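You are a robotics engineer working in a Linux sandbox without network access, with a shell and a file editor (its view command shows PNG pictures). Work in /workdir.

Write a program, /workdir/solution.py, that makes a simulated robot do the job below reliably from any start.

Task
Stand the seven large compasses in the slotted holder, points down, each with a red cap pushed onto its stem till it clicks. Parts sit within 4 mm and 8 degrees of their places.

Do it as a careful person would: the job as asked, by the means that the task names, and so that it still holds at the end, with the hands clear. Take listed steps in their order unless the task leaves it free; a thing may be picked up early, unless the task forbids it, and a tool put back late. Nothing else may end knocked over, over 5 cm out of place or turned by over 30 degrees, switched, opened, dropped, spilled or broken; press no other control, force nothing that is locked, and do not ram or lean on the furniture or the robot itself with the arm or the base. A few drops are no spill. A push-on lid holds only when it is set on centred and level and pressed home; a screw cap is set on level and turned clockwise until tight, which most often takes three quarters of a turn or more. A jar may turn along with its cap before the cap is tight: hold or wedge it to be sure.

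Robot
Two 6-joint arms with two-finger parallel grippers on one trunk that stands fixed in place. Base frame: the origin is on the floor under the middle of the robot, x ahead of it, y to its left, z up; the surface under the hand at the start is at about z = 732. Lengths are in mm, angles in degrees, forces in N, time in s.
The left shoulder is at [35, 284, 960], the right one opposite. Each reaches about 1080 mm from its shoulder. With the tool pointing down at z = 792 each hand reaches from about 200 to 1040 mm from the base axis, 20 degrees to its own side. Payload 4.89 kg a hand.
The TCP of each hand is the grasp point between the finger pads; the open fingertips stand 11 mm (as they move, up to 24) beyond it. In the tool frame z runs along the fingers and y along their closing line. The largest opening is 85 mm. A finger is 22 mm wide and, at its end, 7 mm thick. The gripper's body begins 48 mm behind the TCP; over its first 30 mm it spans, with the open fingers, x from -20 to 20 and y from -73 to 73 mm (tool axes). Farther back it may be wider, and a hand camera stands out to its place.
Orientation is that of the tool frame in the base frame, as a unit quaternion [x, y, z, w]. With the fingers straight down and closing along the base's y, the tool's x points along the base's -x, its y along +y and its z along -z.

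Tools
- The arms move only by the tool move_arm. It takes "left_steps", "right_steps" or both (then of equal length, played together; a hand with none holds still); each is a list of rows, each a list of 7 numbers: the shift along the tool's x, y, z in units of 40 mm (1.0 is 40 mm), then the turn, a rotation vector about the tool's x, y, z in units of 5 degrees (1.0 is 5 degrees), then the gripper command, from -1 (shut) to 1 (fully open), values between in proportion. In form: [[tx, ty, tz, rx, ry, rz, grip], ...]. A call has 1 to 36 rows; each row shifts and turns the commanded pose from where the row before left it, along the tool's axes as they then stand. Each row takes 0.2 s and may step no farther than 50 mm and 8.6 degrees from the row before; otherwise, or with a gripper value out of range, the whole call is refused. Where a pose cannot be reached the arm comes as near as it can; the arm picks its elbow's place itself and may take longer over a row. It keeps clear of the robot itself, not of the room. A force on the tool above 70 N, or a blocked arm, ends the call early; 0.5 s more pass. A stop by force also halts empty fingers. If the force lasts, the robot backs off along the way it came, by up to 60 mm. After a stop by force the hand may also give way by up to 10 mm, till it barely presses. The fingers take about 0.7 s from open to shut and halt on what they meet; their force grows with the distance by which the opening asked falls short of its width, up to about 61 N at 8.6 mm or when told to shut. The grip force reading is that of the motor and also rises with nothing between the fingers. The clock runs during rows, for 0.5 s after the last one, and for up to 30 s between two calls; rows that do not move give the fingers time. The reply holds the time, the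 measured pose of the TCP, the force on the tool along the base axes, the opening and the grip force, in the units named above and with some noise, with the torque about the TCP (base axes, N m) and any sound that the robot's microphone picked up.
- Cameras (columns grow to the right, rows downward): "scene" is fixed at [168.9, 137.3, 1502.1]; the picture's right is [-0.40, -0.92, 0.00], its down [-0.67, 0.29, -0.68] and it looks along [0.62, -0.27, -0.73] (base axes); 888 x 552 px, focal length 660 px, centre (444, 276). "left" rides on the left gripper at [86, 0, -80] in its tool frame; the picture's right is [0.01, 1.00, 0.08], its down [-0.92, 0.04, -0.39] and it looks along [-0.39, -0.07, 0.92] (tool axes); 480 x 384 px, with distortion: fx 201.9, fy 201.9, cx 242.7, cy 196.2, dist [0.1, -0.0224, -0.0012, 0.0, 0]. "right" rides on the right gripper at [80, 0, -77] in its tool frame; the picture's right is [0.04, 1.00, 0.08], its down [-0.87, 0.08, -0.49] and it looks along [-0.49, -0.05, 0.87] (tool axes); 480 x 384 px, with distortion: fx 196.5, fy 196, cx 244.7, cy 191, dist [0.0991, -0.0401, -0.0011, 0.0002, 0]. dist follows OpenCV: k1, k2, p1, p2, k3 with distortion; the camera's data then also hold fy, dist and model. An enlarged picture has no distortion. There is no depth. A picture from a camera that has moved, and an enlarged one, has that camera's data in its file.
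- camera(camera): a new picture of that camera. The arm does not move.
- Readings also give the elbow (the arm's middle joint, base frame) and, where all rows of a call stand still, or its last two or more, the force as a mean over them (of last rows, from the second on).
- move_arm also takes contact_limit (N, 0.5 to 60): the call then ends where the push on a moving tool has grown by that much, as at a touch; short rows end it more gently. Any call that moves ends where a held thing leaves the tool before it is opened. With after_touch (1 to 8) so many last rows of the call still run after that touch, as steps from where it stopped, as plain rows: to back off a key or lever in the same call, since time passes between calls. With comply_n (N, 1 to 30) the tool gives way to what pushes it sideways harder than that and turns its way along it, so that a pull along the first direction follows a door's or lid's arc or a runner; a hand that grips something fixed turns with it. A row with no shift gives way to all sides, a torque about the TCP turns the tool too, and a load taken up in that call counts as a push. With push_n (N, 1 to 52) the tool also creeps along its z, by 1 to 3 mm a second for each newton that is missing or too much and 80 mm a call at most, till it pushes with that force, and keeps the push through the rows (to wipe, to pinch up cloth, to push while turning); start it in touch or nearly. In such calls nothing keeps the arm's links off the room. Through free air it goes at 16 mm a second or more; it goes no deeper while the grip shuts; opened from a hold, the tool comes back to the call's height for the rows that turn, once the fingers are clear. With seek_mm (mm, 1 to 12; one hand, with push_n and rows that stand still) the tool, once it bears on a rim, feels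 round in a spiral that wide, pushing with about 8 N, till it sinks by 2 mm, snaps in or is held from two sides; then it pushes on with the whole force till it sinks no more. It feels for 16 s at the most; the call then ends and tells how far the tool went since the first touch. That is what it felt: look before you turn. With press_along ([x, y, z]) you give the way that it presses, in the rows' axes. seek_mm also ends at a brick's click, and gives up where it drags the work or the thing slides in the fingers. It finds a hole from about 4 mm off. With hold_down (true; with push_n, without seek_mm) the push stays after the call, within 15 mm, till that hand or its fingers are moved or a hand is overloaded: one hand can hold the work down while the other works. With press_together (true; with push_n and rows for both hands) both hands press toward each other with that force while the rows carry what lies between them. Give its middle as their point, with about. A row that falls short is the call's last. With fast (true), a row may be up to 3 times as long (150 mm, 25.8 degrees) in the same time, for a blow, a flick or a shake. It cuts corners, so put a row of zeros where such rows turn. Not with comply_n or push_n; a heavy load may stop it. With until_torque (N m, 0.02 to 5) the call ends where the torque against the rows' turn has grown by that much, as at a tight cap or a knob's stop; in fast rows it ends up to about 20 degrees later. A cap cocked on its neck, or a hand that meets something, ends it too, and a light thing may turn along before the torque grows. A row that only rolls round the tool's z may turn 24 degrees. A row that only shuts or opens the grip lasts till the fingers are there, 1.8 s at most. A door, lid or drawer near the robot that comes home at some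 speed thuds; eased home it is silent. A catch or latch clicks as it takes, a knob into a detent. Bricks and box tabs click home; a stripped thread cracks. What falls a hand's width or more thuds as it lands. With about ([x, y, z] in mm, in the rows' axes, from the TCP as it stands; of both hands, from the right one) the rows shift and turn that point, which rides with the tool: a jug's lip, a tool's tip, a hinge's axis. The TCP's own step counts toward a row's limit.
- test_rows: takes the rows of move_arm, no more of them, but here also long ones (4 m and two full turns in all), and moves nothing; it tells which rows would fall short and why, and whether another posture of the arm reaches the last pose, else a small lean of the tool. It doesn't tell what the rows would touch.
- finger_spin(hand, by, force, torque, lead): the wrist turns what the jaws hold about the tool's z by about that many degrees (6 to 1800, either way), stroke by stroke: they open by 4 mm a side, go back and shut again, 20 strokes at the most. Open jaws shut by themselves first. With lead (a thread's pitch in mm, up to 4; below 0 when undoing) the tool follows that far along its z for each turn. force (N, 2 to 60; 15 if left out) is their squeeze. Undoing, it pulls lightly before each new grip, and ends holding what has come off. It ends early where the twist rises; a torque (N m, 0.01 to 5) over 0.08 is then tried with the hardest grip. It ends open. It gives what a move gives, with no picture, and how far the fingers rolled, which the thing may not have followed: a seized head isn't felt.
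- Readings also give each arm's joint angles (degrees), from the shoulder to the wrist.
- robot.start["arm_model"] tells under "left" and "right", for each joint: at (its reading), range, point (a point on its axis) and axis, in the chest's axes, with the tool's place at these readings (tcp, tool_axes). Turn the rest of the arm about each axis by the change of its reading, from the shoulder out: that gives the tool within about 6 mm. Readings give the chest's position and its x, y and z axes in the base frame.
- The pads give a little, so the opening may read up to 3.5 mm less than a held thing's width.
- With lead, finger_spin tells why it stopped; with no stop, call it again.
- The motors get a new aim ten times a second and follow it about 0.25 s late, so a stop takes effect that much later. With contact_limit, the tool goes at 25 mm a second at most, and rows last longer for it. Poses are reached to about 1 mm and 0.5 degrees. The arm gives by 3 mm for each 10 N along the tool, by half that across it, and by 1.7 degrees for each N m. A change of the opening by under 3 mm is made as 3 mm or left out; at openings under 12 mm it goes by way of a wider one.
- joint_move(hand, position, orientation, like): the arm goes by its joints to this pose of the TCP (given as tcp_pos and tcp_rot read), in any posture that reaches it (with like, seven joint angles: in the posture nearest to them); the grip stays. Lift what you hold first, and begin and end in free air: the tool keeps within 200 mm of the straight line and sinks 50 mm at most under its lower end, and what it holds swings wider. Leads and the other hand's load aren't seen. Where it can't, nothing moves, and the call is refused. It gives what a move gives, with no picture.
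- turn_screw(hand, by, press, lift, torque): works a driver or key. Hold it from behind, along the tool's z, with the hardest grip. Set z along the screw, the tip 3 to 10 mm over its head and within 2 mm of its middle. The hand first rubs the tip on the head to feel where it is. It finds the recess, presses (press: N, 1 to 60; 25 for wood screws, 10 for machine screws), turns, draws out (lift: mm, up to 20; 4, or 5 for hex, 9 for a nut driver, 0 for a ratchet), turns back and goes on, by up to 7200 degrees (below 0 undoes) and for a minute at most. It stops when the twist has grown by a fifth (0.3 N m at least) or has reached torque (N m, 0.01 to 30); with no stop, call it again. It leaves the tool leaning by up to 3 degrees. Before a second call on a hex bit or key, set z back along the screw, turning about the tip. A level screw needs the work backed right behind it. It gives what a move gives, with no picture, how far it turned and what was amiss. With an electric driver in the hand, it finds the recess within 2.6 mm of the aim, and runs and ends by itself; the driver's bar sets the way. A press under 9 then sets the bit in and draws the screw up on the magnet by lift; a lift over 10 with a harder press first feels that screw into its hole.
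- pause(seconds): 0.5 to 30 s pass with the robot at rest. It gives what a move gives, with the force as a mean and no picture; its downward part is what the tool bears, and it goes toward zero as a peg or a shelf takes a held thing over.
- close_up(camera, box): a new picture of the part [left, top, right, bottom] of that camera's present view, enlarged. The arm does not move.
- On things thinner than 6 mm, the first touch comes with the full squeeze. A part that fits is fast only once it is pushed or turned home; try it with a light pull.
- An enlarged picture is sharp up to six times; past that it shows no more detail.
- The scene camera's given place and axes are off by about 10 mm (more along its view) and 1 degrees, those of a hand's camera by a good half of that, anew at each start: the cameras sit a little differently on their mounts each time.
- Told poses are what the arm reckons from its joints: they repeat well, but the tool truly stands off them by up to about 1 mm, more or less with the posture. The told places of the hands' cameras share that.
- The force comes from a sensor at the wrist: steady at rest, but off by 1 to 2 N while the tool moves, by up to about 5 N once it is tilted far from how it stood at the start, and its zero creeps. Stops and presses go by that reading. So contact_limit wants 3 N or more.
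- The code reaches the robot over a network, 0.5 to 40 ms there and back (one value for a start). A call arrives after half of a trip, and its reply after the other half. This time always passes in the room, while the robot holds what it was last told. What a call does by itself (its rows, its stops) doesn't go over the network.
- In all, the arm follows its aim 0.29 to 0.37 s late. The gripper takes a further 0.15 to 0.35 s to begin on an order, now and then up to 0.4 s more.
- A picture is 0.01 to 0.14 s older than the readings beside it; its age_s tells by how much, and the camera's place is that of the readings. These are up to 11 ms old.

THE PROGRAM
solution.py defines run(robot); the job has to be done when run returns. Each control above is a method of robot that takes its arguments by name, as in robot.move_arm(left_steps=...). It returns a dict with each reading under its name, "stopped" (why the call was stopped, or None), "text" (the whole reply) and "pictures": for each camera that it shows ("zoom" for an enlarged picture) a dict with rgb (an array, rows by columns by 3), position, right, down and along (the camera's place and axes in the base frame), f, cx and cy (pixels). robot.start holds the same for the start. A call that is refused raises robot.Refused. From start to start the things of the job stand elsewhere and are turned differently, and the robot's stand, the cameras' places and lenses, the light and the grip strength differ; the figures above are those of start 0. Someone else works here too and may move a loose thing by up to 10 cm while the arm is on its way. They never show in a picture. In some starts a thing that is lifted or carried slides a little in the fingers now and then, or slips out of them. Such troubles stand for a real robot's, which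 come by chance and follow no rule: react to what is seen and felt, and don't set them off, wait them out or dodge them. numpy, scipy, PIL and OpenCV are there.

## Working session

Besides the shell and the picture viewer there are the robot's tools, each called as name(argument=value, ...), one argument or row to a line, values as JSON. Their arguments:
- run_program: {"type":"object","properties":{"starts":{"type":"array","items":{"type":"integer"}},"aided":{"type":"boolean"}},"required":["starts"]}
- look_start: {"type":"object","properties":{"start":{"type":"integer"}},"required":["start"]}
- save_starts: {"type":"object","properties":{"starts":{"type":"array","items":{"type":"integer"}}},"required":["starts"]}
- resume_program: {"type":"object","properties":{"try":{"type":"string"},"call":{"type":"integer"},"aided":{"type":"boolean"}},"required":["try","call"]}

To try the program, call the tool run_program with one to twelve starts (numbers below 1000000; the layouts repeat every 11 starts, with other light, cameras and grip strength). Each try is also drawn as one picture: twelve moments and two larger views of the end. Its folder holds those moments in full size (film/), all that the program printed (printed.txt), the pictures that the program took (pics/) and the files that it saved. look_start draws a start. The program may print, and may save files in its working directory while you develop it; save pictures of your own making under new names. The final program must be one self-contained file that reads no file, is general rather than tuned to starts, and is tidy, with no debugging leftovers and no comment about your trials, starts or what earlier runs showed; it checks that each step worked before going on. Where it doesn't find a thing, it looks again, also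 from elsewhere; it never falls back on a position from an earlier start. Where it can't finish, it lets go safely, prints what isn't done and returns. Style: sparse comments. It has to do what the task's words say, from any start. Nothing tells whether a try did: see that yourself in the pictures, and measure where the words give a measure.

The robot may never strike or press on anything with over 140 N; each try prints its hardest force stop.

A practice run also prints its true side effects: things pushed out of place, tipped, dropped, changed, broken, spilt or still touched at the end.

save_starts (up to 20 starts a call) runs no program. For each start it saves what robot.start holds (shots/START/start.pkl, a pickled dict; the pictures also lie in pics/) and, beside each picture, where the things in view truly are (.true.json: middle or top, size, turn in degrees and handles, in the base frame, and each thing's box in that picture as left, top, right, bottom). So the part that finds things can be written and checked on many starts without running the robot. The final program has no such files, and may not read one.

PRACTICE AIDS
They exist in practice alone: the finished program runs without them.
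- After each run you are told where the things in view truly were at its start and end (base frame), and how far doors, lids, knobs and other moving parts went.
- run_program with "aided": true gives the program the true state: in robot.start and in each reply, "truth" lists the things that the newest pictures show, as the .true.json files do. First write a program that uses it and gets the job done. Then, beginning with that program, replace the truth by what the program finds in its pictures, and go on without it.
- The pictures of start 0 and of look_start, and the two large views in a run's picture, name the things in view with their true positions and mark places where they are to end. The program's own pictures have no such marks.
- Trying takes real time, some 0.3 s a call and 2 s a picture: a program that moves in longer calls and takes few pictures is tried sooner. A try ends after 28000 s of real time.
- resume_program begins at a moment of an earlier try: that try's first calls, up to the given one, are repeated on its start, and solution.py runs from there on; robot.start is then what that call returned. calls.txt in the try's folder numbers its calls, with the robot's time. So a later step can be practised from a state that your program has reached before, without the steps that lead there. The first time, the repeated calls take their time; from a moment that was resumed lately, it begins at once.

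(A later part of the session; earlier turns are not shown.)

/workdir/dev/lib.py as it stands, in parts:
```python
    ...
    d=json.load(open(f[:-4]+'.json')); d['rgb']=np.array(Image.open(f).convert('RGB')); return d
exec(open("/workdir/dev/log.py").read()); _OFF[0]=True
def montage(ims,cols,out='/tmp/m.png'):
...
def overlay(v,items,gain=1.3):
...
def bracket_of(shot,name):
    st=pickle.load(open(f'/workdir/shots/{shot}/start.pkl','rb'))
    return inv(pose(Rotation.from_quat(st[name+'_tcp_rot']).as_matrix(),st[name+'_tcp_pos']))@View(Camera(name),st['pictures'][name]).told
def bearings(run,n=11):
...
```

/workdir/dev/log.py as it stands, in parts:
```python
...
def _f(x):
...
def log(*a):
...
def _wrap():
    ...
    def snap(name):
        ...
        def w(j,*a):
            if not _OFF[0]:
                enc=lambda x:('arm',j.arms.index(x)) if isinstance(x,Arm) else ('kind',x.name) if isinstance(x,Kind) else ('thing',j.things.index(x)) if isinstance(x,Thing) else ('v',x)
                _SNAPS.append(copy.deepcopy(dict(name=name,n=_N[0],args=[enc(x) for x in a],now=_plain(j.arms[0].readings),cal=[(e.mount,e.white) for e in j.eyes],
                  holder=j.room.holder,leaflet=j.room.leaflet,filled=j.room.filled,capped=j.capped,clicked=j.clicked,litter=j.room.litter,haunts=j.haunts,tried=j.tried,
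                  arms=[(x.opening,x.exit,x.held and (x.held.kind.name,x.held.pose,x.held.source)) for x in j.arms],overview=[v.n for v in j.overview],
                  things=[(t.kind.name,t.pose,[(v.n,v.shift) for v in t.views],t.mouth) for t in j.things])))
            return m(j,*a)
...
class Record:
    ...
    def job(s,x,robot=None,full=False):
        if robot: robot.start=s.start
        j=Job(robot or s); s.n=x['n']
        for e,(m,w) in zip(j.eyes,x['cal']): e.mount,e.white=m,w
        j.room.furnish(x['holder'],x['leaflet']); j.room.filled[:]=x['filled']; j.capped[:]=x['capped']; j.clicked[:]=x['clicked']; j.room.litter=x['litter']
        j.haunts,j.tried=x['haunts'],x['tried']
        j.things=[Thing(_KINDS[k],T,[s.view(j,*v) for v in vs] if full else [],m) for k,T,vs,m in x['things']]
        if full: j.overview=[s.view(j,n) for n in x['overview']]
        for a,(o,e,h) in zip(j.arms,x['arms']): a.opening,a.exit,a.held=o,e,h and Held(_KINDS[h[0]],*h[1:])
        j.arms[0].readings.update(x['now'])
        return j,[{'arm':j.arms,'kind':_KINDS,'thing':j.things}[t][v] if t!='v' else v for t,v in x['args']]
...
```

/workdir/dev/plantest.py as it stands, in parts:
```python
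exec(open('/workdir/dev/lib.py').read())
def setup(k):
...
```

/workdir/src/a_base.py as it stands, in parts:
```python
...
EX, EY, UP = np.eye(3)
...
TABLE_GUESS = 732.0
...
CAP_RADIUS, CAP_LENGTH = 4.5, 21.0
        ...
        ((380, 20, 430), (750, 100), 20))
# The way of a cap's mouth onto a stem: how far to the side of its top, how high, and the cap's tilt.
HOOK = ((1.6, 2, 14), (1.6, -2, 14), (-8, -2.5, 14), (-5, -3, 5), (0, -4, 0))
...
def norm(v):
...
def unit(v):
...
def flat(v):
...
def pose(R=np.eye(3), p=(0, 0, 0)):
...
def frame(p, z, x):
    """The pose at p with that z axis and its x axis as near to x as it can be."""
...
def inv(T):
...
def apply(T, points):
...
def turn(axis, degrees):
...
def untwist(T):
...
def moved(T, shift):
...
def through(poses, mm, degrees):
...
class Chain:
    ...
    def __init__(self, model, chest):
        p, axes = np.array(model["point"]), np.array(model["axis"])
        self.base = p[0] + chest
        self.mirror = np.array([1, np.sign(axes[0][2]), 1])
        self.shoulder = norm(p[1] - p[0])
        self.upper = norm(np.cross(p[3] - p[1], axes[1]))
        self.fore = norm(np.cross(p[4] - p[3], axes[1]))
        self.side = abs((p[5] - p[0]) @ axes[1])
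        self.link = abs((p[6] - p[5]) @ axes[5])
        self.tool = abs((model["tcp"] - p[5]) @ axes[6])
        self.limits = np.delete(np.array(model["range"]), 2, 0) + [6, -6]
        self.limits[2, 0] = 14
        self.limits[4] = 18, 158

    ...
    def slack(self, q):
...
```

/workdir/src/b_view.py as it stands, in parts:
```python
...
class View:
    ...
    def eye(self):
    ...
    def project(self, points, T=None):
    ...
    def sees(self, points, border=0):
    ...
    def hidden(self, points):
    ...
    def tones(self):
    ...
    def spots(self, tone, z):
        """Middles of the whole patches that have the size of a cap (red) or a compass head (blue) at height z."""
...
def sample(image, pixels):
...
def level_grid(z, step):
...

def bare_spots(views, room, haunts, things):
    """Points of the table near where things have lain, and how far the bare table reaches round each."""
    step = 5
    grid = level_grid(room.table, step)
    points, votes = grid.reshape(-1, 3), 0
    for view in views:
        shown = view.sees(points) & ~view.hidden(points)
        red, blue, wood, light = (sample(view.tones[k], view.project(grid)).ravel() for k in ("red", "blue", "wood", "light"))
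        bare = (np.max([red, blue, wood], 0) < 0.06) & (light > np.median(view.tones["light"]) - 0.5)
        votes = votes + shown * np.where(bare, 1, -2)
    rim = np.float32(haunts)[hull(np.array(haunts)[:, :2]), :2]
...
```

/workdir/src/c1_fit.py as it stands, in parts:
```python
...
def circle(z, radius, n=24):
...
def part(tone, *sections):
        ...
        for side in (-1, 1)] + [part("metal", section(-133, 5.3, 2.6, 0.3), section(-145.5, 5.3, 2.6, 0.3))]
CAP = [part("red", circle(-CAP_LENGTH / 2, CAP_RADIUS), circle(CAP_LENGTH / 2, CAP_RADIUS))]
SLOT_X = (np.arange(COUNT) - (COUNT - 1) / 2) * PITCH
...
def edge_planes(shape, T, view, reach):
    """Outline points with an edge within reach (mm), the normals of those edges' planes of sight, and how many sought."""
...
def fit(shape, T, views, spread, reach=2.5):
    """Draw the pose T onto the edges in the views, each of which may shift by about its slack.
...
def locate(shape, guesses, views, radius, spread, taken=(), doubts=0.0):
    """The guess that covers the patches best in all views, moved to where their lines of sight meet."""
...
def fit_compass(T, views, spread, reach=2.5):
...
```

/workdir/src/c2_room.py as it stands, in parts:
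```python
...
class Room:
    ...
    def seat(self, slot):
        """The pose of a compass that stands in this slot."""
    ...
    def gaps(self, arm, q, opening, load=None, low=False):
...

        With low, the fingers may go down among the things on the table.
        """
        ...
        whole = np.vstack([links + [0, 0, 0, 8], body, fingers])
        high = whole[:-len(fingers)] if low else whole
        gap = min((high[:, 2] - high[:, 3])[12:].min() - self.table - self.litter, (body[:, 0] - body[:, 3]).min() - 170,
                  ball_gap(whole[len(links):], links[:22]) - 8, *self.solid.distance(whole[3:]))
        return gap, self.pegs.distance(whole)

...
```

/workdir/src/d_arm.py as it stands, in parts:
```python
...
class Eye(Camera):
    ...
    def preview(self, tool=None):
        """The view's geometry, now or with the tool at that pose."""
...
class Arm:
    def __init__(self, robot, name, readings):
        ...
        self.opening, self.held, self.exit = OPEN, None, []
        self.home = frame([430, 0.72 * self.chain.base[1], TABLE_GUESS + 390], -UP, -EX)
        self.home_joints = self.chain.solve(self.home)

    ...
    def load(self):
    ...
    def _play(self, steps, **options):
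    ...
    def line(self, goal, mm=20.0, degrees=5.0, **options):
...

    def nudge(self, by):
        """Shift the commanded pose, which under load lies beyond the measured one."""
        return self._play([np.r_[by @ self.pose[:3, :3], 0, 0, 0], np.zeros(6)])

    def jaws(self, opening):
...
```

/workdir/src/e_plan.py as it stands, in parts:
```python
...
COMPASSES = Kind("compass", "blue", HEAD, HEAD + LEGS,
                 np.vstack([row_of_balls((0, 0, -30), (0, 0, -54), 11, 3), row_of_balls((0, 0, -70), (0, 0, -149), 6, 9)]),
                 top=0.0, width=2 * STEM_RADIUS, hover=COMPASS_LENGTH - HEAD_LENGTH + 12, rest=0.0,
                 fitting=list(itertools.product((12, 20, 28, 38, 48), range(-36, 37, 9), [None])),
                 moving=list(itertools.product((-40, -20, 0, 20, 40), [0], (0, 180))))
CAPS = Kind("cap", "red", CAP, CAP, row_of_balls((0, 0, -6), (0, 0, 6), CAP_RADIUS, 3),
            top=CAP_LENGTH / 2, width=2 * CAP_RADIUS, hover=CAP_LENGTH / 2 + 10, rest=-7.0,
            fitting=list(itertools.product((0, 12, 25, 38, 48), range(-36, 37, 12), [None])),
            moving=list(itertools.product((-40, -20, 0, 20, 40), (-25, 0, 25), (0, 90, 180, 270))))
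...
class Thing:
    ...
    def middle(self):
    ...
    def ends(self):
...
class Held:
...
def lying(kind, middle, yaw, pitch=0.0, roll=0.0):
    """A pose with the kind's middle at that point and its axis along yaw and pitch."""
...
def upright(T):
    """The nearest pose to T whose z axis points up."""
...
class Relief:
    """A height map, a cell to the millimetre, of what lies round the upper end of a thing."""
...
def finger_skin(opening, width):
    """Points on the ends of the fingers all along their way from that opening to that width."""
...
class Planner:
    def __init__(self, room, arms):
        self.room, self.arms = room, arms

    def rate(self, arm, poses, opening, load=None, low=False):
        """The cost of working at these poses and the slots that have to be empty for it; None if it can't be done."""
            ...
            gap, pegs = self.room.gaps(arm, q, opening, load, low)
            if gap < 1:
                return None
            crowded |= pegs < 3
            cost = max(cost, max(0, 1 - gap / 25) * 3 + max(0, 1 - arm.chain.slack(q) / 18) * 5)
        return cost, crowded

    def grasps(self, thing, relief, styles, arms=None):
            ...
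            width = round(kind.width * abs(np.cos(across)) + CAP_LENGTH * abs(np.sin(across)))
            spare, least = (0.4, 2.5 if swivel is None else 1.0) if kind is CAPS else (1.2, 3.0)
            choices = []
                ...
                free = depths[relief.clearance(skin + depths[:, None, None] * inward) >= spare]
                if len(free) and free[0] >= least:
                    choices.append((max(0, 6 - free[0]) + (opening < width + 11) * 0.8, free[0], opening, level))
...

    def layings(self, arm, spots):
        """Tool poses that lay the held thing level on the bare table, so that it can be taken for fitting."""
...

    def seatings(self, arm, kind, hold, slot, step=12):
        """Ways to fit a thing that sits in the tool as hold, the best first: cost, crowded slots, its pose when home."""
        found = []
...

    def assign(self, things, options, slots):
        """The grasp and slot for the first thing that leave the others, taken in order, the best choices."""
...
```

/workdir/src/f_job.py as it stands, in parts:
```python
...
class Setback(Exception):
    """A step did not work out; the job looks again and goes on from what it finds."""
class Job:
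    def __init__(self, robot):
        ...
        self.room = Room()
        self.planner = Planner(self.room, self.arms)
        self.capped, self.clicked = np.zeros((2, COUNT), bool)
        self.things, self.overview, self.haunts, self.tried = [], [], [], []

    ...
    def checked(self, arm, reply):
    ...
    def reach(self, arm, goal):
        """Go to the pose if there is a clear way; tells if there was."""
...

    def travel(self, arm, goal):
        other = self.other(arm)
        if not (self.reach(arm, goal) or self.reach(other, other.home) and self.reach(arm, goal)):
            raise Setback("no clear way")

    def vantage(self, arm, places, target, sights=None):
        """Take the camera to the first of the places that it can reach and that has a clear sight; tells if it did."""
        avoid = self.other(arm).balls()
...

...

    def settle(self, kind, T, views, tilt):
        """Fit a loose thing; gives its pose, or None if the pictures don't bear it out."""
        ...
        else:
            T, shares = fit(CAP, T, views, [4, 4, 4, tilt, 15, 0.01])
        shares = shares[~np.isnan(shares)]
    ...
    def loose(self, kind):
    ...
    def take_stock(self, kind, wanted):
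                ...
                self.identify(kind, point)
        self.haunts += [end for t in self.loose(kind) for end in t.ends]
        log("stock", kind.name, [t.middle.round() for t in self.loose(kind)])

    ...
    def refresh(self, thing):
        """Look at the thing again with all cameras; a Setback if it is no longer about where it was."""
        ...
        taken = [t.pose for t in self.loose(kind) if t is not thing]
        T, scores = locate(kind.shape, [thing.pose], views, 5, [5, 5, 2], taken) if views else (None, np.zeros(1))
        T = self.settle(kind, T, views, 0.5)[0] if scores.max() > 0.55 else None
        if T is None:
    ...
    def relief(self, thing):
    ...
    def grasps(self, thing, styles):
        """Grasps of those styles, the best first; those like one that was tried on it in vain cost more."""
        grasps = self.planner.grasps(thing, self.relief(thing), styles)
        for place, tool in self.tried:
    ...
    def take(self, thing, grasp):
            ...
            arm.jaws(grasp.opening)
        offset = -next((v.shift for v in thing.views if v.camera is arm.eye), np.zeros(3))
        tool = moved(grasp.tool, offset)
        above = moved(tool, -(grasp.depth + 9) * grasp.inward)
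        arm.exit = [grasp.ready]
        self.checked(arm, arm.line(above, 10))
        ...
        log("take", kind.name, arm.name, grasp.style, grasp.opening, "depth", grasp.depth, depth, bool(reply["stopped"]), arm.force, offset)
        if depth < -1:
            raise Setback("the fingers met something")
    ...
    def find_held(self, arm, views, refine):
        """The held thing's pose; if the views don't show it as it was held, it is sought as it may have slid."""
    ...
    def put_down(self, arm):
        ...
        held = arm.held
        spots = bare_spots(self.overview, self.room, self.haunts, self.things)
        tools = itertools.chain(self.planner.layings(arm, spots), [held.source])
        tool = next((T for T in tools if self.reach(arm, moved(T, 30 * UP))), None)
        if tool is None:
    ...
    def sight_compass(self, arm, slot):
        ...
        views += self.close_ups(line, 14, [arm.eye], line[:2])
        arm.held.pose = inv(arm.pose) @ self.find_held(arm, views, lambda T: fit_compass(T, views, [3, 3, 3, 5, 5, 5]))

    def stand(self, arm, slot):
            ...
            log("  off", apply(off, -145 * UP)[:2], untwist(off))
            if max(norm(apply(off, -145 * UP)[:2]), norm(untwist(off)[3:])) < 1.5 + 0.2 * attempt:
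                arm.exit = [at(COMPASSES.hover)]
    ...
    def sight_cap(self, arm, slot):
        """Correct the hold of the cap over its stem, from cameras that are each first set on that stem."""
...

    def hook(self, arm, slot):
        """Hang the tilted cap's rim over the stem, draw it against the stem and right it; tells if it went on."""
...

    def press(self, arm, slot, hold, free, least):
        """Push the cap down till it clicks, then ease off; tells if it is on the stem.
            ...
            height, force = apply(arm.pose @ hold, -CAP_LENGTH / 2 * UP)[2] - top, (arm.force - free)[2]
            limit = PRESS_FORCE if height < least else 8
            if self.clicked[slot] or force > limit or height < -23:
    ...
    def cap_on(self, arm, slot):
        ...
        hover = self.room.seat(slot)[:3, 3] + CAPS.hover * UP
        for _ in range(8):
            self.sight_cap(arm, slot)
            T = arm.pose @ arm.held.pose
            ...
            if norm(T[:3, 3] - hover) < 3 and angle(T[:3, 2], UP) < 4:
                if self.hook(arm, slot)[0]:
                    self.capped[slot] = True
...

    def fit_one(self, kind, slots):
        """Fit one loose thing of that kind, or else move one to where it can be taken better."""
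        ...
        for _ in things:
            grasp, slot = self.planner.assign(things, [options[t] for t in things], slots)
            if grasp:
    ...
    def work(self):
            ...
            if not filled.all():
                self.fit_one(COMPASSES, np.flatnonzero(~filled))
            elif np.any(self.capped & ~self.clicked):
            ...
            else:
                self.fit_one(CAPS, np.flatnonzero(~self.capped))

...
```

View /tmp/m.png

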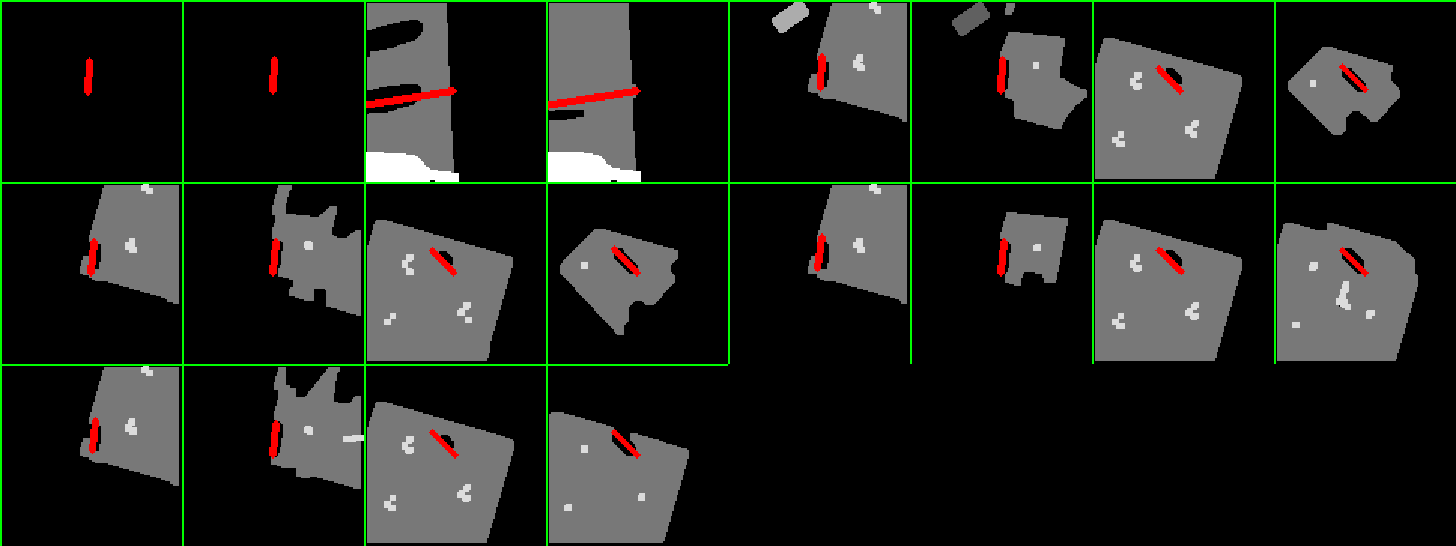

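```bash
cd /workdir && cat > /tmp/t5.py <<'E'
exec(open('/workdir/dev/lib.py').read())
ims=[]
for s in (0,1):
    rec=Record(f'021_start{s}')
    tr=[t for f in glob.glob(f'shots/{s}/pics/*.true.json') for t in json.load(open(f))['things'] if t['name']=='red cap']
    print(tr[0]['size'],sorted({tuple(t['foot_top_z']) for t in tr}))
    seen=set()
    for x in rec.snaps:
        if x['name']!='refresh' or x['things'][x['args'][0][1]][0]!='cap': continue
        j,(t,)=rec.job(x); _OFF[0]=2; j.refresh(t); _OFF[0]=True
        c=min(tr,key=lambda c:norm(np.array(c['centre'])-t.middle))
        for v in t.views:
            d=norm(v.eye-t.middle); key=(tuple(c['centre']),v.camera.name)
            if d>170 or key in seen: continue
            seen.add(key); v.shift=np.zeros(3); v.slack=0.01
            T,_=fit(CAP,t.pose,[v],[9,9,9,.5,5,.01],1)
            p,pl,_=edge_planes(CAP,T,v,0.5); w=apply(T,p); miss=np.sum(pl*(w-v.eye),1)*np.sign(np.sum(pl*(T[:3,3]-w),1))
            side=abs(p[:,2])<10.4
            print(s,v.camera.name,round(d),'dz',(T[2,3]-c['centre'][2]).round(1),'ray',unit(T[:3,3]-v.eye)@T[:3,:3],'side %.2f ends %.2f'%(np.median(miss[side]),np.median(miss[~side])))
            if len(ims)<6: ims.append(overlay(v,[(CAP,T)]))
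montage(ims,3)
E
python /tmp/t5.py
```

```text
[9.0, 9.0, 21.0] [(732.0, 741.0), (736.0, 748.0), (738.0, 747.0)]
0 left 168 dz -4.9 ray [ 0.01 -0.94  0.35] side 0.02 ends -0.01
[9.0, 9.0, 21.0] [(720.0, 729.0), (726.0, 735.0)]
1 right 169 dz -3.3 ray [-0.02 -1.   -0.09] side 0.01 ends -0.01
1 right 168 dz -2.6 ray [ 0.01  1.   -0.09] side 0.01 ends -0.02
1 right 167 dz -3.9 ray [ 0.01  0.99 -0.1 ] side -0.03 ends 0.04
1 right 169 dz -4.8 ray [-0.02 -0.99  0.11] side 0.01 ends -0.01
1 left 168 dz -3.1 ray [-0.7  -0.71 -0.08] side -0.02 ends 0.00
1 left 164 dz -9.2 ray [-0.49 -0.87 -0.03] side 0.02 ends -0.01
1 right 167 dz -4.8 ray [0.02 0.96 0.29] side 0.04 ends -0.03
```

View /tmp/m.png

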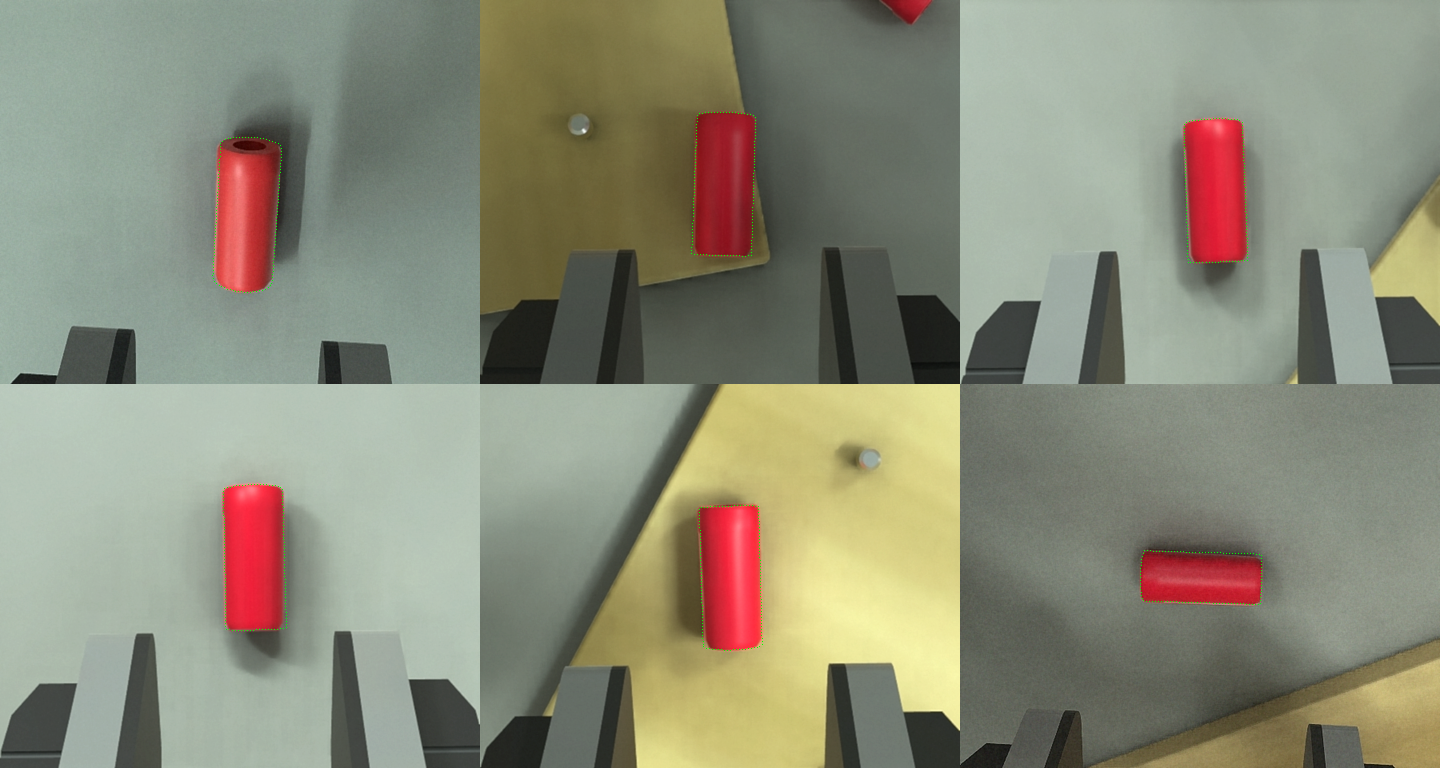

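```bash
cd /workdir && cat > /tmp/t5.py <<'E'
exec(open('/workdir/dev/lib.py').read())
data=[]
for s in (0,1):
    rec=Record(f'021_start{s}')
    tr=[t for f in glob.glob(f'shots/{s}/pics/*.true.json') for t in json.load(open(f))['things'] if t['name']=='red cap']
    seen=set()
    for x in rec.snaps:
        if x['name']!='refresh' or x['things'][x['args'][0][1]][0]!='cap': continue
        j,(t,)=rec.job(x); _OFF[0]=2; j.refresh(t); _OFF[0]=True
        c=min(tr,key=lambda c:norm(np.array(c['centre'])-t.middle))
        if norm(np.array(c['centre'])-t.middle)>9 or np.ptp(c['foot_top_z'])>9.5: continue
        for v in t.views:
            d=norm(v.eye-t.middle); key=(tuple(c['centre']),v.camera.name,d>180)
            if d>230 or key in seen: continue
            seen.add(key); data.append((v,t.pose,np.mean(c['foot_top_z'])))
print([round(abs(unit(T[:3,3]-v.eye)@T[:3,2]),1).item() for v,T,z in data])
for R,L,b in [(4.5,10.5,0.01),(4.5,10.5,.5),(4.45,10.5,.5),(4.42,10.5,.5),(4.42,10.4,.5),(4.4,10.4,.3),(4.4,10.35,.4),(4.42,10.5,.8)]:
    S=[part('red',*[circle(s*z,r) for s in(-1,1) for z,r in((L,R-b),(L-b,R))])]; dz=[];ms=[]
    for v,T0,z in data:
        v.shift=np.zeros(3); v.slack=0.01
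        T,_=fit(S,T0,[v],[19,19,19,.5,5,.01],1); dz.append(T[2,3]-z)
        p,pl,_=edge_planes(S,T,v,0.5); ms.append(np.mean(abs(np.sum(pl*(apply(T,p)-v.eye),1))))
    print(R,L,b,np.round(dz,1),np.mean(dz).round(2),np.std(dz).round(2),np.mean(ms).round(4))
E
python /tmp/t5.py
```

```text
[0.8, 0.7, 0.8, 0.1, 0.8, 0.1, 0.1, 0.1, 0.1, 0.1, 0.3, 0.8, 0.8, 0.1, 0.8, 0.1, 0.1, 0.1, 0.1, 0.1, 0.3, 0.1, 0.0]
4.5 10.5 0.01 [-5.6 -7.  -5.1 -3.2 -5.3 -4.3 -3.1 -4.5 -4.3 -3.4 -5.3 -2.1 -6.  -2.8 -4.2 -3.4 -2.1 -5.2 -3.4 -4.3 -5.  -2.6 -3.1] -4.13 1.26 0.0918
4.5 10.5 0.5 [-2.9 -4.5 -2.9 -2.4 -2.9 -3.8 -2.6 -3.4 -3.3 -2.6 -2.5 -2.3 -3.2 -2.  -1.9 -2.4 -1.3 -4.2 -2.3 -3.4 -2.9 -2.  -2.5] -2.79 0.73 0.0843
4.45 10.5 0.5 [-2.2 -3.7 -2.1 -1.8 -2.2 -2.9 -2.  -3.9 -2.9 -1.9 -2.1 -1.8 -2.6 -1.7 -1.1 -2.1 -1.2 -3.7 -2.1 -3.2 -2.5 -1.7 -2.4] -2.34 0.74 0.0856
4.42 10.5 0.5 [-1.8 -3.3 -1.6 -1.5 -1.7 -2.5 -1.7 -3.7 -2.9 -1.8 -2.3 -1.5 -2.1 -1.7 -0.6 -1.9 -1.4 -3.4 -2.1 -3.1 -2.3 -1.6 -2.1] -2.12 0.73 0.088
4.42 10.4 0.5 [-1.3 -2.8 -1.2 -0.2 -1.2 -1.4 -0.4 -2.3 -1.3 -0.3 -0.7 -0.8 -1.6 -0.1 -0.2 -0.6  0.5 -2.1 -0.5 -1.7 -1.  -0.7 -1. ] -1.0 0.75 0.0856
4.4 10.4 0.3 [-2.  -3.5 -1.8 -0.5 -1.8 -1.4 -0.6 -2.4 -1.7 -0.5 -2.  -1.8 -2.4 -0.5 -0.8 -0.8 -0.2 -2.4 -1.  -2.  -1.7 -0.7 -1.1] -1.47 0.81 0.0886
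4.4 10.35 0.4 [-1.2 -2.7 -1.1  0.4 -1.1 -0.7  0.2 -1.  -0.7  0.3 -0.5 -0.9 -1.6  0.5 -0.1  0.   1.1 -1.5  0.  -1.  -0.6 -0.3 -0.4] -0.56 0.82 0.0847
4.42 10.5 0.8 [-0.2 -1.8 -0.3 -0.8 -0.4 -2.3 -1.2 -2.8 -2.4 -1.1 -0.3  0.7 -0.5 -1.2  0.7 -1.5 -0.9 -2.6 -1.6 -2.6 -1.1 -1.3 -1.8] -1.18 0.98 0.0878
```

```bash
cd /workdir && cp -r src dev/src_ctx3 && python - <<'E'
import re
def sub(fn,a,b,n=1):
    s=open(fn).read(); assert s.count(a)>=1,(fn,a); open(fn,'w').write(s.replace(a,b) if n==0 else s.replace(a,b,n))
def cut(fn,start,end,new):
    s=open(fn).read(); i=s.index(start); k=s.index(end,i) if end else len(s); open(fn,'w').write(s[:i]+new+s[k:])
open('dev/ed.py','w').write('''def sub(fn,a,b,n=1):
    fn='/workdir/'+(fn if '/' in fn else 'src/'+fn+'.py'); s=open(fn).read(); assert s.count(a)>=1,(fn,a); open(fn,'w').write(s.replace(a,b) if n==0 else s.replace(a,b,n))
def cut(fn,start,end,new):
    fn='/workdir/'+(fn if '/' in fn else 'src/'+fn+'.py'); s=open(fn).read(); i=s.index(start); k=s.index(end,i) if end else len(s); open(fn,'w').write(s[:i]+new+s[k:])
''')
exec(open('dev/ed.py').read())
sub('c1_fit','CAP = [part("red", circle(-CAP_LENGTH / 2, CAP_RADIUS), circle(CAP_LENGTH / 2, CAP_RADIUS))]',
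 '''CAP = [part("red", *(circle(end * (CAP_LENGTH / 2 - down), CAP_RADIUS - inward)
                     for end in (-1, 1) for down, inward in ((0.15, 0.55), (0.65, 0.05))))]''')
cut('b_view','def bare_spots',None,'''def bare_spots(views, room, things):
    """Points of the table, and how far the bare table reaches round each: up to where most views show an edge or wood."""
    step = 5
    grid = level_grid(room.table, step)
    points, votes = grid.reshape(-1, 3), 0
    for view in views:
        wood, light = (sample(view.tones[k], view.project(grid)) for k in ("wood", "light"))
        bare = (ndimage.gaussian_gradient_magnitude(light, 1) < 0.025) & (wood < 0.06)
        votes = votes + (view.sees(points) & ~view.hidden(points)) * np.where(bare, 1, -1).ravel()
    free = (votes > 0) & (apply(inv(room.holder), points)[:, 1] > 30)
    for thing in things:
        free &= cdist(flat(points), flat(np.linspace(*thing.ends, 9))).min(1) > 14
    clear = ndimage.distance_transform_edt(np.pad(free.reshape(grid.shape[:2]), 1))[1:-1, 1:-1] * step
    labels, _ = ndimage.label(clear > 10)
    near = labels[(labels > 0) & (norm(grid - room.holder[:3, 3]) < 450)]
    return np.dstack([grid, clear * (labels == np.bincount(near, minlength=1).argmax())])
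''')
sub('a_base','self.limits[4] = 18, 158','self.limits[4] = 15, 161')
cut('a_base',"# The way of a cap's mouth","PRESS_FORCE",'HOOK_TILT, HOOK_FORCE, HOOK_REACH = 14.0, 9.0, 15.0\n')
sub('d_arm','''    def nudge(self, by):
        """Shift the commanded pose, which under load lies beyond the measured one."""
        return self._play([np.r_[by @ self.pose[:3, :3], 0, 0, 0], np.zeros(6)])
''','''    def steer(self, poses, mm=1.0, degrees=1.5):
        """Take the commanded pose, which under load lies beyond the measured one, from the first pose through the others."""
        poses = poses[:1] + through(poses, mm, degrees) + poses[-1:]
        return self._play([untwist(inv(a) @ b) for a, b in zip(poses, poses[1:])])

    def nudge(self, by):
        return self.steer([self.pose, moved(self.pose, by)], 20)
''')
sub('d_arm','''        self.home = frame([430, 0.72 * self.chain.base[1], TABLE_GUESS + 390], -UP, -EX)
''','''        self.home, *self.retreats = (frame([x, out * self.chain.base[1], TABLE_GUESS + z], -UP, -EX)
                                     for x, out, z in ((430, 0.72, 390), (380, 1.6, 420), (600, 0.9, 520), (330, 1.1, 600)))
''')
sub('e_plan','moving=list(itertools.product((-40, -20, 0, 20, 40), [0], (0, 180))))','moving=list(itertools.product((-36, -24, -12, 0, 12, 30), range(-40, 41, 10), (0, 180))))')
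sub('e_plan','''    def __init__(self, room, arms):
        self.room, self.arms = room, arms
''','''    """Finds grasps and ways of fitting that keep so many millimetres and degrees to spare."""

    def __init__(self, room, arms, margin):
        self.room, self.arms, self.margin = room, arms, margin
''')
sub('e_plan','''            if gap < 1:
                return None
            crowded |= pegs < 3
''','''            if min(gap, arm.chain.slack(q)) < self.margin:
                return None
            crowded |= pegs < 1 + self.margin
''')
sub('e_plan','if len(free) and free[0] >= least:','if len(free) and free[0] >= least + self.margin / 6:')
sub('e_plan','(0.4, 2.5 if swivel is None else 1.0) if kind is CAPS else (1.2, 3.0)','(0.4, 2.0 if swivel is None else 0.5) if kind is CAPS else (1.2, 2.5)')
cut('e_plan','    def layings','    def seatings','''    def layings(self, arm, spots, slots):
        """Tool poses that lay the held thing level on the bare table, so that it can be taken to one of the slots."""
        kind, hold = arm.held.kind, arm.held.pose
        leans = [frame(np.zeros(3), -UP, -EX) @ turn(EY, a) for a in sorted(range(-50, 51, 2), key=abs)]
        level = min(leans, key=lambda T: max(0.02, abs((T @ hold)[2, 2])))
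        corners = np.vstack([finger_skin(arm.span + 12, arm.span), *(apply(hold, c) for _, c in kind.solid)])
        level = moved(level, -flat(apply(level @ hold, kind.top * UP)) - apply(level, corners)[:, 2].min() * UP)
        roomy = spots[::6, ::6].reshape(-1, 4)
        roomy = sorted(roomy[roomy[:, 3] > 24], key=lambda s: norm(s[:3] - arm.pose[:3, 3]) - 6 * min(s[3], 50))
        for spot, yaw in itertools.product(roomy[:300], sorted(range(-150, 181, 30), key=abs)):
            T = moved(turn(UP, yaw) @ level, spot[:3])
            thing = Thing(kind, T @ hold)
            cells = (np.linspace(*thing.ends, 9)[:, :2] - spots[0, 0, :2]) / (spots[1, 1, :2] - spots[0, 0, :2])
            rating = ndimage.map_coordinates(spots[..., 3], cells.T, order=1).min() > 22 and self.rate(
                arm, [T, moved(T, 30 * UP)], arm.span + 12, arm.load, low=True)
            if rating and rating[0] < 2 and not (rating[1] & self.room.filled).any():
                thing.pose = lying(kind, flat(thing.middle) + (spot[2] + 5.5) * UP, np.degrees(np.arctan2(*thing.pose[1::-1, 2])))
                grasps = [g for g in self.grasps(thing, Relief(thing, [], spot[2]), [(38, 0, None)]) if g.cost < 5]
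                if self.assign([thing], [grasps], slots)[0]:
                    yield T

''')
F='f_job'
sub(F,'self.planner = Planner(self.room, self.arms)','self.planner, self.wary = (Planner(self.room, self.arms, margin) for margin in (0, 3))')
sub(F,'self.things, self.overview, self.haunts, self.tried = [], [], [], []','self.things, self.overview, self.tried = [], [], []')
sub(F,'''        self.haunts += [end for t in self.loose(kind) for end in t.ends]\n''','')
cut(F,'    def travel','    def vantage','''    def travel(self, arm, goal):
        """Go to the pose; the other arm makes way if it has to."""
        other = self.other(arm)
        if not (self.reach(arm, goal) or any(self.reach(other, T) and self.reach(arm, goal) for T in (other.home, *other.retreats))):
            raise Setback("no clear way")

''')
sub(F,'def settle(self, kind, T, views, tilt):','def settle(self, kind, T, views, tilt, rise=4.0):')
sub(F,'[4, 4, 4, tilt, 15, 0.01]','[4, rise, 4, tilt, 15, 0.01]')
sub(F,'''locate(kind.shape, [thing.pose], views, 5, [5, 5, 2], taken)''','''locate(kind.shape, [thing.pose], views, 5, [5, 5, 0.3], taken)''')
sub(F,'self.settle(kind, T, views, 0.5)[0]','self.settle(kind, T, views, 0.5, 0.4)[0]')
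sub(F,'grasps = self.planner.grasps(thing, self.relief(thing), styles)','grasps = self.wary.grasps(thing, self.relief(thing), styles)')
sub(F,'''        offset = -next((v.shift for v in thing.views if v.camera is arm.eye), np.zeros(3))
''','''        offset = -next((v.shift for v in thing.views if v.camera is arm.eye), np.zeros(3))
        sight = unit(thing.middle - arm.eye.preview().eye)
        offset -= sight * (sight @ offset)
''')
sub(F,'if depth < -1:','if depth < -1.5:')
sub(F,'''        spots = bare_spots(self.overview, self.room, self.haunts, self.things)
        tools = itertools.chain(self.planner.layings(arm, spots), [held.source])
''','''        spots = bare_spots(self.overview, self.room, self.things)
        tools = itertools.chain(itertools.islice(self.wary.layings(arm, spots, self.wanting(held.kind)), 12), [held.source])
        self.reach(self.other(arm), self.other(arm).home)
''')
sub(F,'''    def fit_one(self, kind, slots):''','''    def wanting(self, kind):
        """The slots that are ready for a thing of that kind."""
        return np.flatnonzero(~self.room.filled if kind is COMPASSES else self.room.filled & ~self.capped)

    def fit_one(self, kind):''')
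sub(F,'self.planner.assign(things, [options[t] for t in things], slots)','self.wary.assign(things, [options[t] for t in things], self.wanting(kind))')
sub(F,'self.fit_one(COMPASSES, np.flatnonzero(~filled))','self.fit_one(COMPASSES)')
sub(F,'self.fit_one(CAPS, np.flatnonzero(~self.capped))','self.fit_one(CAPS)')
sub(F,'''        arm.held.pose = inv(arm.pose) @ self.find_held(arm, views, lambda T: fit_compass(T, views, [3, 3, 3, 5, 5, 5]))
''','''        T = self.find_held(arm, views, lambda T: fit_compass(T, views, [3, 3, 3, 5, 5, 5]))
        spin = untwist(inv(arm.pose @ arm.held.pose) @ T)[5]
        arm.held.pose = inv(arm.pose) @ T @ turn(UP, -spin / 2)  # its turn about the stem shows least well
''')
sub(F,'''            if max(norm(apply(off, -145 * UP)[:2]), norm(untwist(off)[3:])) < 1.5 + 0.2 * attempt:''',
'''            if max(norm(apply(off, -145 * UP)[:2]), norm(untwist(off)[3:] * [1, 1, 0.6])) < 1.5 + 0.2 * attempt:''')
cut(F,'    def hook','    def press(','''    def hook(self, arm, slot, aside):
        """Hang the tilted cap's rim over the stem, draw the stem to the end of its play and right the cap; tells if it went on."""
        top, R = self.room.seat(slot)[:3, 3], upright(arm.pose @ arm.held.pose)[:3, :3]
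        from_mouth = pose(p=[0, 0, CAP_LENGTH / 2]) @ inv(arm.held.pose)

        def at(out, z=-2, tilt=HOOK_TILT):
            across = np.cross(UP, way)
            return pose(turn(across, tilt)[:3, :3] @ R, top + out * way + aside * across + z * UP) @ from_mouth

        for way in np.array([-EY, EX, -EX, EY]) @ self.room.holder[:3, :3].T:
            rating = self.planner.rate(arm, [at(2), at(4 - HOOK_REACH), at(0, -4, 0)], arm.span)
            if rating and not np.delete(rating[1] & self.room.filled, slot).any():
                break
        else:
            raise Setback("no room to tilt the cap")
        self.checked(arm, arm.line(at(2, 2), 4, 4))
        free, out = arm.force, -6.5
        arm.exit = [at(0, 10, 0)]
        self.checked(arm, arm.steer([arm.pose, at(2), at(out)]))
        while out > -HOOK_REACH and (arm.force - free) @ way < HOOK_FORCE:
            self.checked(arm, arm.steer([at(out), at(out - 1.5)]))
            out -= 1.5
        log("  drag", way @ self.room.holder[:3, :3], aside, out, (apply(arm.pose @ inv(from_mouth), [0, 0, 0]) - top) @ self.room.holder[:3, :3], arm.force - free)
        self.checked(arm, arm.steer([at(out), at(out + 3, -3, 5), at(0, -4, 0)]))
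        log("  hook", (apply(arm.pose @ inv(from_mouth), [0, 0, 0]) - top) @ self.room.holder[:3, :3], arm.force - free)
        return self.press(arm, slot, arm.held.pose, free, -2.5)

''')
sub(F,'''        for _ in range(8):
            self.sight_cap(arm, slot)''','''        asides = itertools.cycle((0, 0.9, -0.9, 0, 1.8, -1.8))
        for _ in range(12):
            self.sight_cap(arm, slot)''')
sub(F,'self.hook(arm, slot)[0]','self.hook(arm, slot, next(asides))[0]')
sub('dev/log.py','haunts=j.haunts,','')
sub('dev/log.py',"j.haunts,j.tried=x['haunts'],x['tried']","j.tried=x['tried']")
E
cat > dev/plantest.py <<'E'
exec(open('/workdir/dev/lib.py').read())
def setup(k):
    rec=Record(('021' if k in(0,1,2,4) else '023')+f'_start{k}'); return rec.job(rec.at(0,'fit_one'),full=True)[0]
if __name__=='__main__':
  for k in map(int,sys.argv[1:]):
    j=setup(k); out=[f'== {k}']; t0=time.time(); _OFF[0]=2
    def take(t,g):
        j.things.remove(t); g.arm.held=Held(t.kind,inv(g.tool)@t.pose,g.tool); out.append('| %d:%s%s %.1f'%(t.middle[0],g.arm.name[0],str(g.style).replace(', None','').replace(' ',''),g.cost))
        g.arm.readings.update({g.arm.name+'_tcp_pos':g.tool[:3,3],g.arm.name+'_grip_width':t.kind.width})
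    def stand(arm,slot):
        out.append('s%d %.1f'%(slot,j.planner.seatings(arm,arm.held.kind,arm.held.pose,slot)[0][0]))
        (j.room.filled if arm.held.kind is COMPASSES else j.capped)[slot]=True; arm.held=None
    def put_down(arm):
        t1=time.time(); T=next(j.wary.layings(arm,bare_spots(j.overview,j.room,j.things),j.wanting(arm.held.kind)),None)
        if T is None: raise Setback('no laying')
        t=Thing(arm.held.kind,T@arm.held.pose); yaw=np.degrees(np.arctan2(*t.pose[1::-1,2])); t.pose=lying(t.kind,flat(t.middle)+(j.room.table+(6 if t.kind is COMPASSES else 4.5))*UP,yaw)
        out.append('LAY %d,%d,%d (%ds)'%(*t.ends[0,:2],yaw,time.time()-t1)); j.things.append(t); arm.held=None
    j.take,j.stand,j.cap_on,j.put_down,j.find_mouth=take,stand,stand,put_down,lambda c:True
    for kind in (COMPASSES,CAPS)[:int(os.environ.get('K',1))]:
      try:
        for _ in range(16):
            if j.loose(kind): j.fit_one(kind)
      except Setback as e: out.append('\n  STUCK %s '%e+_f([t.middle.round() for t in j.loose(kind)]))
      j.room.filled[:]=True; j.things=j.loose(CAPS); j.room.litter=18; out.append('\n  ')
    print(' '.join(out),'t',round(time.time()-t0))
E
for k in 0 1 2 3 4 5 6 7 8 9 10; do echo $k; done | xargs -P 2 -n 1 python dev/plantest.py
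```

```text
== 1 | 776:l(20,0) 2.8 s3 0.0 | 763:l(12,0) 4.5 s2 1.5 | 760:l(12,0) 4.5 s0 1.4 | 762:l(12,0) 4.0 s1 1.5 | 763:l(28,0) 2.4 s4 0.0 | 762:l(28,0) 2.5 s5 0.0 | 731:l(20,0) 2.9 s6 0.0 
   t 12
== 0 | 943:r(28,0) 2.4 s0 0.8 | 894:r(28,0) 2.5 s1 1.1 | 850:r(38,0) 2.1 s4 0.0 | 811:r(28,9) 3.5 s2 0.0 | 986:r(28,-9) 3.9 s6 2.4 | 725:r(28,9) 3.5 s3 0.0 | 768:r(28,0) 2.4 s5 1.6 
   t 16
== 3 | 1057:r(20,-18) 5.4 s6 3.6 | 968:r(28,0) 3.1 s1 2.4 | 925:r(20,-18) 5.5 s5 3.6 | 1011:r(28,-9) 4.8 s2 2.4 | 881:r(20,18) 5.4 s0 2.0 | 783:r(28,0) 2.5 s3 2.4 | 829:r(28,-9) 3.4 s4 2.4 
   t 11
== 2 | 854:l(20,-18) 5.4 s0 0.0 | 815:l(20,-9) 4.2 s1 0.0 | 774:l(28,0) 2.6 s2 0.0 | 890:r(0,0,0) 2.3 
  STUCK no laying [[974 -74.00 755] [925 -77.00 755] [1013 -95.00 755]] 
   t 17
== 4 | 945:r(12,0) 4.5 s0 3.7 | 853:r(12,9) 5.9 s3 4.3 | 985:r(20,-9) 4.4 s4 4.1 | 899:r(12,9) 5.4 s1 3.2 | 813:r(12,9) 5.1 s2 3.6 | 768:r(20,0) 2.7 s5 3.2 
  STUCK no compass is found that can be taken [[1023 -175 753]] 
   t 14
== 5 | 801:r(0,0,0) 0.9 
  STUCK no laying [[980 -237 747] [941 -240 747] [896 -243 748] [1022 -240 748] [846 -225 749] [1064 -238 748]] 
   t 14
== 6 | 977:r(12,-9) 5.2 s0 4.5 | 916:r(20,9) 5.9 s1 0.2 | 758:r(0,0,0) 1.8 
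  STUCK no laying [[795 -174 758] [1019 -205 757] [834 -186 757] [880 -184 757]] 
   t 19
== 7 | 916:r(20,-27) 6.6 s6 2.8 | 834:r(38,0) 2.4 s3 0.0 | 789:r(38,0) 2.4 s0 0.0 | 876:r(0,0,0) 0.9 
  STUCK no laying [[959 -226 751] [999 -247 751] [1033 -269 751]] 
   t 19
== 8 | 808:l(12,0) 3.5 s2 1.5 | 784:l(12,9) 4.7 s1 1.5 | 779:l(20,0) 3.0 s4 0.0 | 770:r(20,-9) 4.0 s0 0.0 | 773:l(12,0) 3.4 s3 1.5 | 761:r(20,-9) 4.0 s5 0.0 | 760:l(20,0) 2.7 s6 0.0 
   t 11
== 9 | 881:l(20,-27) 8.4 s0 0.1 | 835:l(20,-27) 7.6 s4 0.1 | 794:l(28,-9) 3.6 s5 0.0 | 752:l(38,0) 2.2 s1 0.0 | 957:r(0,0,0) 2.0 
  STUCK no laying [[909 -178 753] [993 -213 753]] 
   t 21
== 10 | 708:l(20,-9) 4.5 s5 0.0 | 897:r(20,9) 4.0 s0 0.1 | 811:r(20,9) 4.1 s1 0.1 | 857:r(28,9) 4.1 s4 0.0 | 942:r(28,0) 3.2 s3 0.9 | 774:r(20,9) 4.1 s2 0.3 | 985:r(0,-20,0) 4.7 
  STUCK no laying [] 
   t 17
```

```bash
cd /workdir && python - <<'E'
exec(open('dev/ed.py').read())
sub('c2_room','''        high = whole[:-len(fingers)] if low else whole
''','''        high = whole[:-len(fingers)] if low else whole
        high = high + np.outer(low * (norm(high[:, :3] - T[:3, 3]) < 55), [0, 0, 12, 0])
''')
sub('c2_room','With low, the fingers may go down among the things on the table.','With low, the fingers and their knuckles may go down among the things on the table.')
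E
for k in 2 4 5 6 7 9 10; do echo $k; done | xargs -P 2 -n 1 python dev/plantest.py
```

```text
== 4 | 945:r(12,0) 4.5 s0 3.7 | 853:r(12,9) 5.9 s3 4.3 | 985:r(20,-9) 4.4 s4 4.1 | 899:r(12,9) 5.4 s1 3.2 | 813:r(12,9) 5.1 s2 3.6 | 768:r(20,0) 2.6 s5 3.2 
  STUCK no compass is found that can be taken [[1023 -175 753]] 
   t 15
== 2 | 854:l(20,-18) 5.0 s0 0.0 | 815:l(20,-9) 3.5 s2 0.0 | 774:l(20,0) 1.8 s1 0.0 | 890:r(-12,-10,0) 2.2 LAY 740,180,0 (6s) | 700:l(38,0) 3.4 s3 0.0 | 925:r(-12,-20,0) 4.5 LAY 740,180,0 (5s) | 700:l(38,0) 3.5 s4 0.0 | 973:r(0,-20,0) 5.1 LAY 710,180,0 (5s) | 670:l(38,0) 3.1 s5 0.0 
  STUCK no compass is found that can be taken [[1013 -95.00 755]] 
   t 36
== 5 | 801:r(0,0,0) 0.8 LAY 710,-150,-59 (4s) | 689:r(38,0) 3.1 s0 0.0 | 980:r(0,-10,0) 1.0 LAY 860,-30,-89 (4s) | 859:r(38,0) 3.1 s1 0.0 | 940:r(0,0,0) 1.1 LAY 860,-30,-89 (4s) | 859:r(38,0) 3.1 s2 0.0 | 846:r(0,0,0) 1.2 LAY 710,-150,-59 (4s) | 689:r(38,0) 3.1 s3 0.0 | 895:r(-12,0,0) 1.2 LAY 710,-150,-59 (4s) | 689:r(38,0) 3.1 s4 0.0 | 1022:r(0,-20,0) 2.3 LAY 830,-30,-59 (4s) | 809:r(38,0) 3.1 s5 0.0 
  STUCK no compass is found that can be taken [[1064 -238 748]] 
   t 62
== 6 | 977:r(12,-9) 5.2 s0 4.5 | 916:r(20,9) 5.9 s1 0.2 | 758:r(-12,0,0) 1.2 LAY 740,29,-59 (5s) | 719:r(38,0) 3.1 s2 0.0 | 794:r(-12,0,0) 1.2 LAY 800,29,-59 (5s) | 779:r(38,0) 3.1 s3 0.0 | 880:r(-12,0,0) 2.1 LAY 800,29,-59 (5s) | 779:r(38,0) 3.1 s4 0.0 | 1019:r(0,-20,0) 2.3 LAY 800,29,-59 (5s) | 779:r(38,0) 3.1 s5 0.0 | 834:r(-12,0,0) 2.3 LAY 800,29,-59 (5s) | 779:r(38,0) 3.1 s6 1.8 
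   t 57
== 7 | 958:r(12,-36) 11.0 s2 4.7 | 876:r(20,-27) 6.3 s4 3.1 | 834:r(28,0) 1.0 s3 2.1 | 789:r(38,-9) 2.6 s0 0.0 | 916:r(0,0,0) 0.0 LAY 829,30,150 (5s) | 864:r(38,0) 3.1 s1 0.0 | 998:r(-12,-20,0) 3.5 LAY 799,30,150 (5s) | 834:r(38,0) 3.1 s5 0.0 
  STUCK no compass is found that can be taken [[1033 -269 751]] 
   t 28
== 10 | 708:l(20,-9) 4.5 s5 0.0 | 897:r(20,9) 3.6 s0 0.1 | 811:r(20,9) 4.0 s1 0.1 | 857:r(28,9) 4.1 s4 0.0 | 942:r(28,0) 2.4 s3 0.9 | 774:r(20,9) 2.6 s2 0.3 | 985:r(0,-20,0) 3.3 LAY 799,89,-179 (5s) | 839:r(38,0) 4.2 s6 1.4 
   t 17
== 9 | 881:l(20,-27) 7.8 s0 0.1 | 835:l(20,-27) 7.3 s2 0.1 | 794:l(20,-9) 2.7 s1 0.0 | 752:l(28,0) 1.5 s3 0.0 | 957:r(0,0,0) 2.0 LAY 710,0,-89 (5s) | 709:l(38,0) 3.1 s4 0.0 | 993:r(0,-20,0) 2.6 LAY 710,0,-89 (5s) | 709:l(28,0) 3.5 s5 0.0 | 909:r(12,0,180) 2.7 LAY 680,0,-29 (3s) | 645:r(38,0) 3.1 s6 1.9 
   t 34
```

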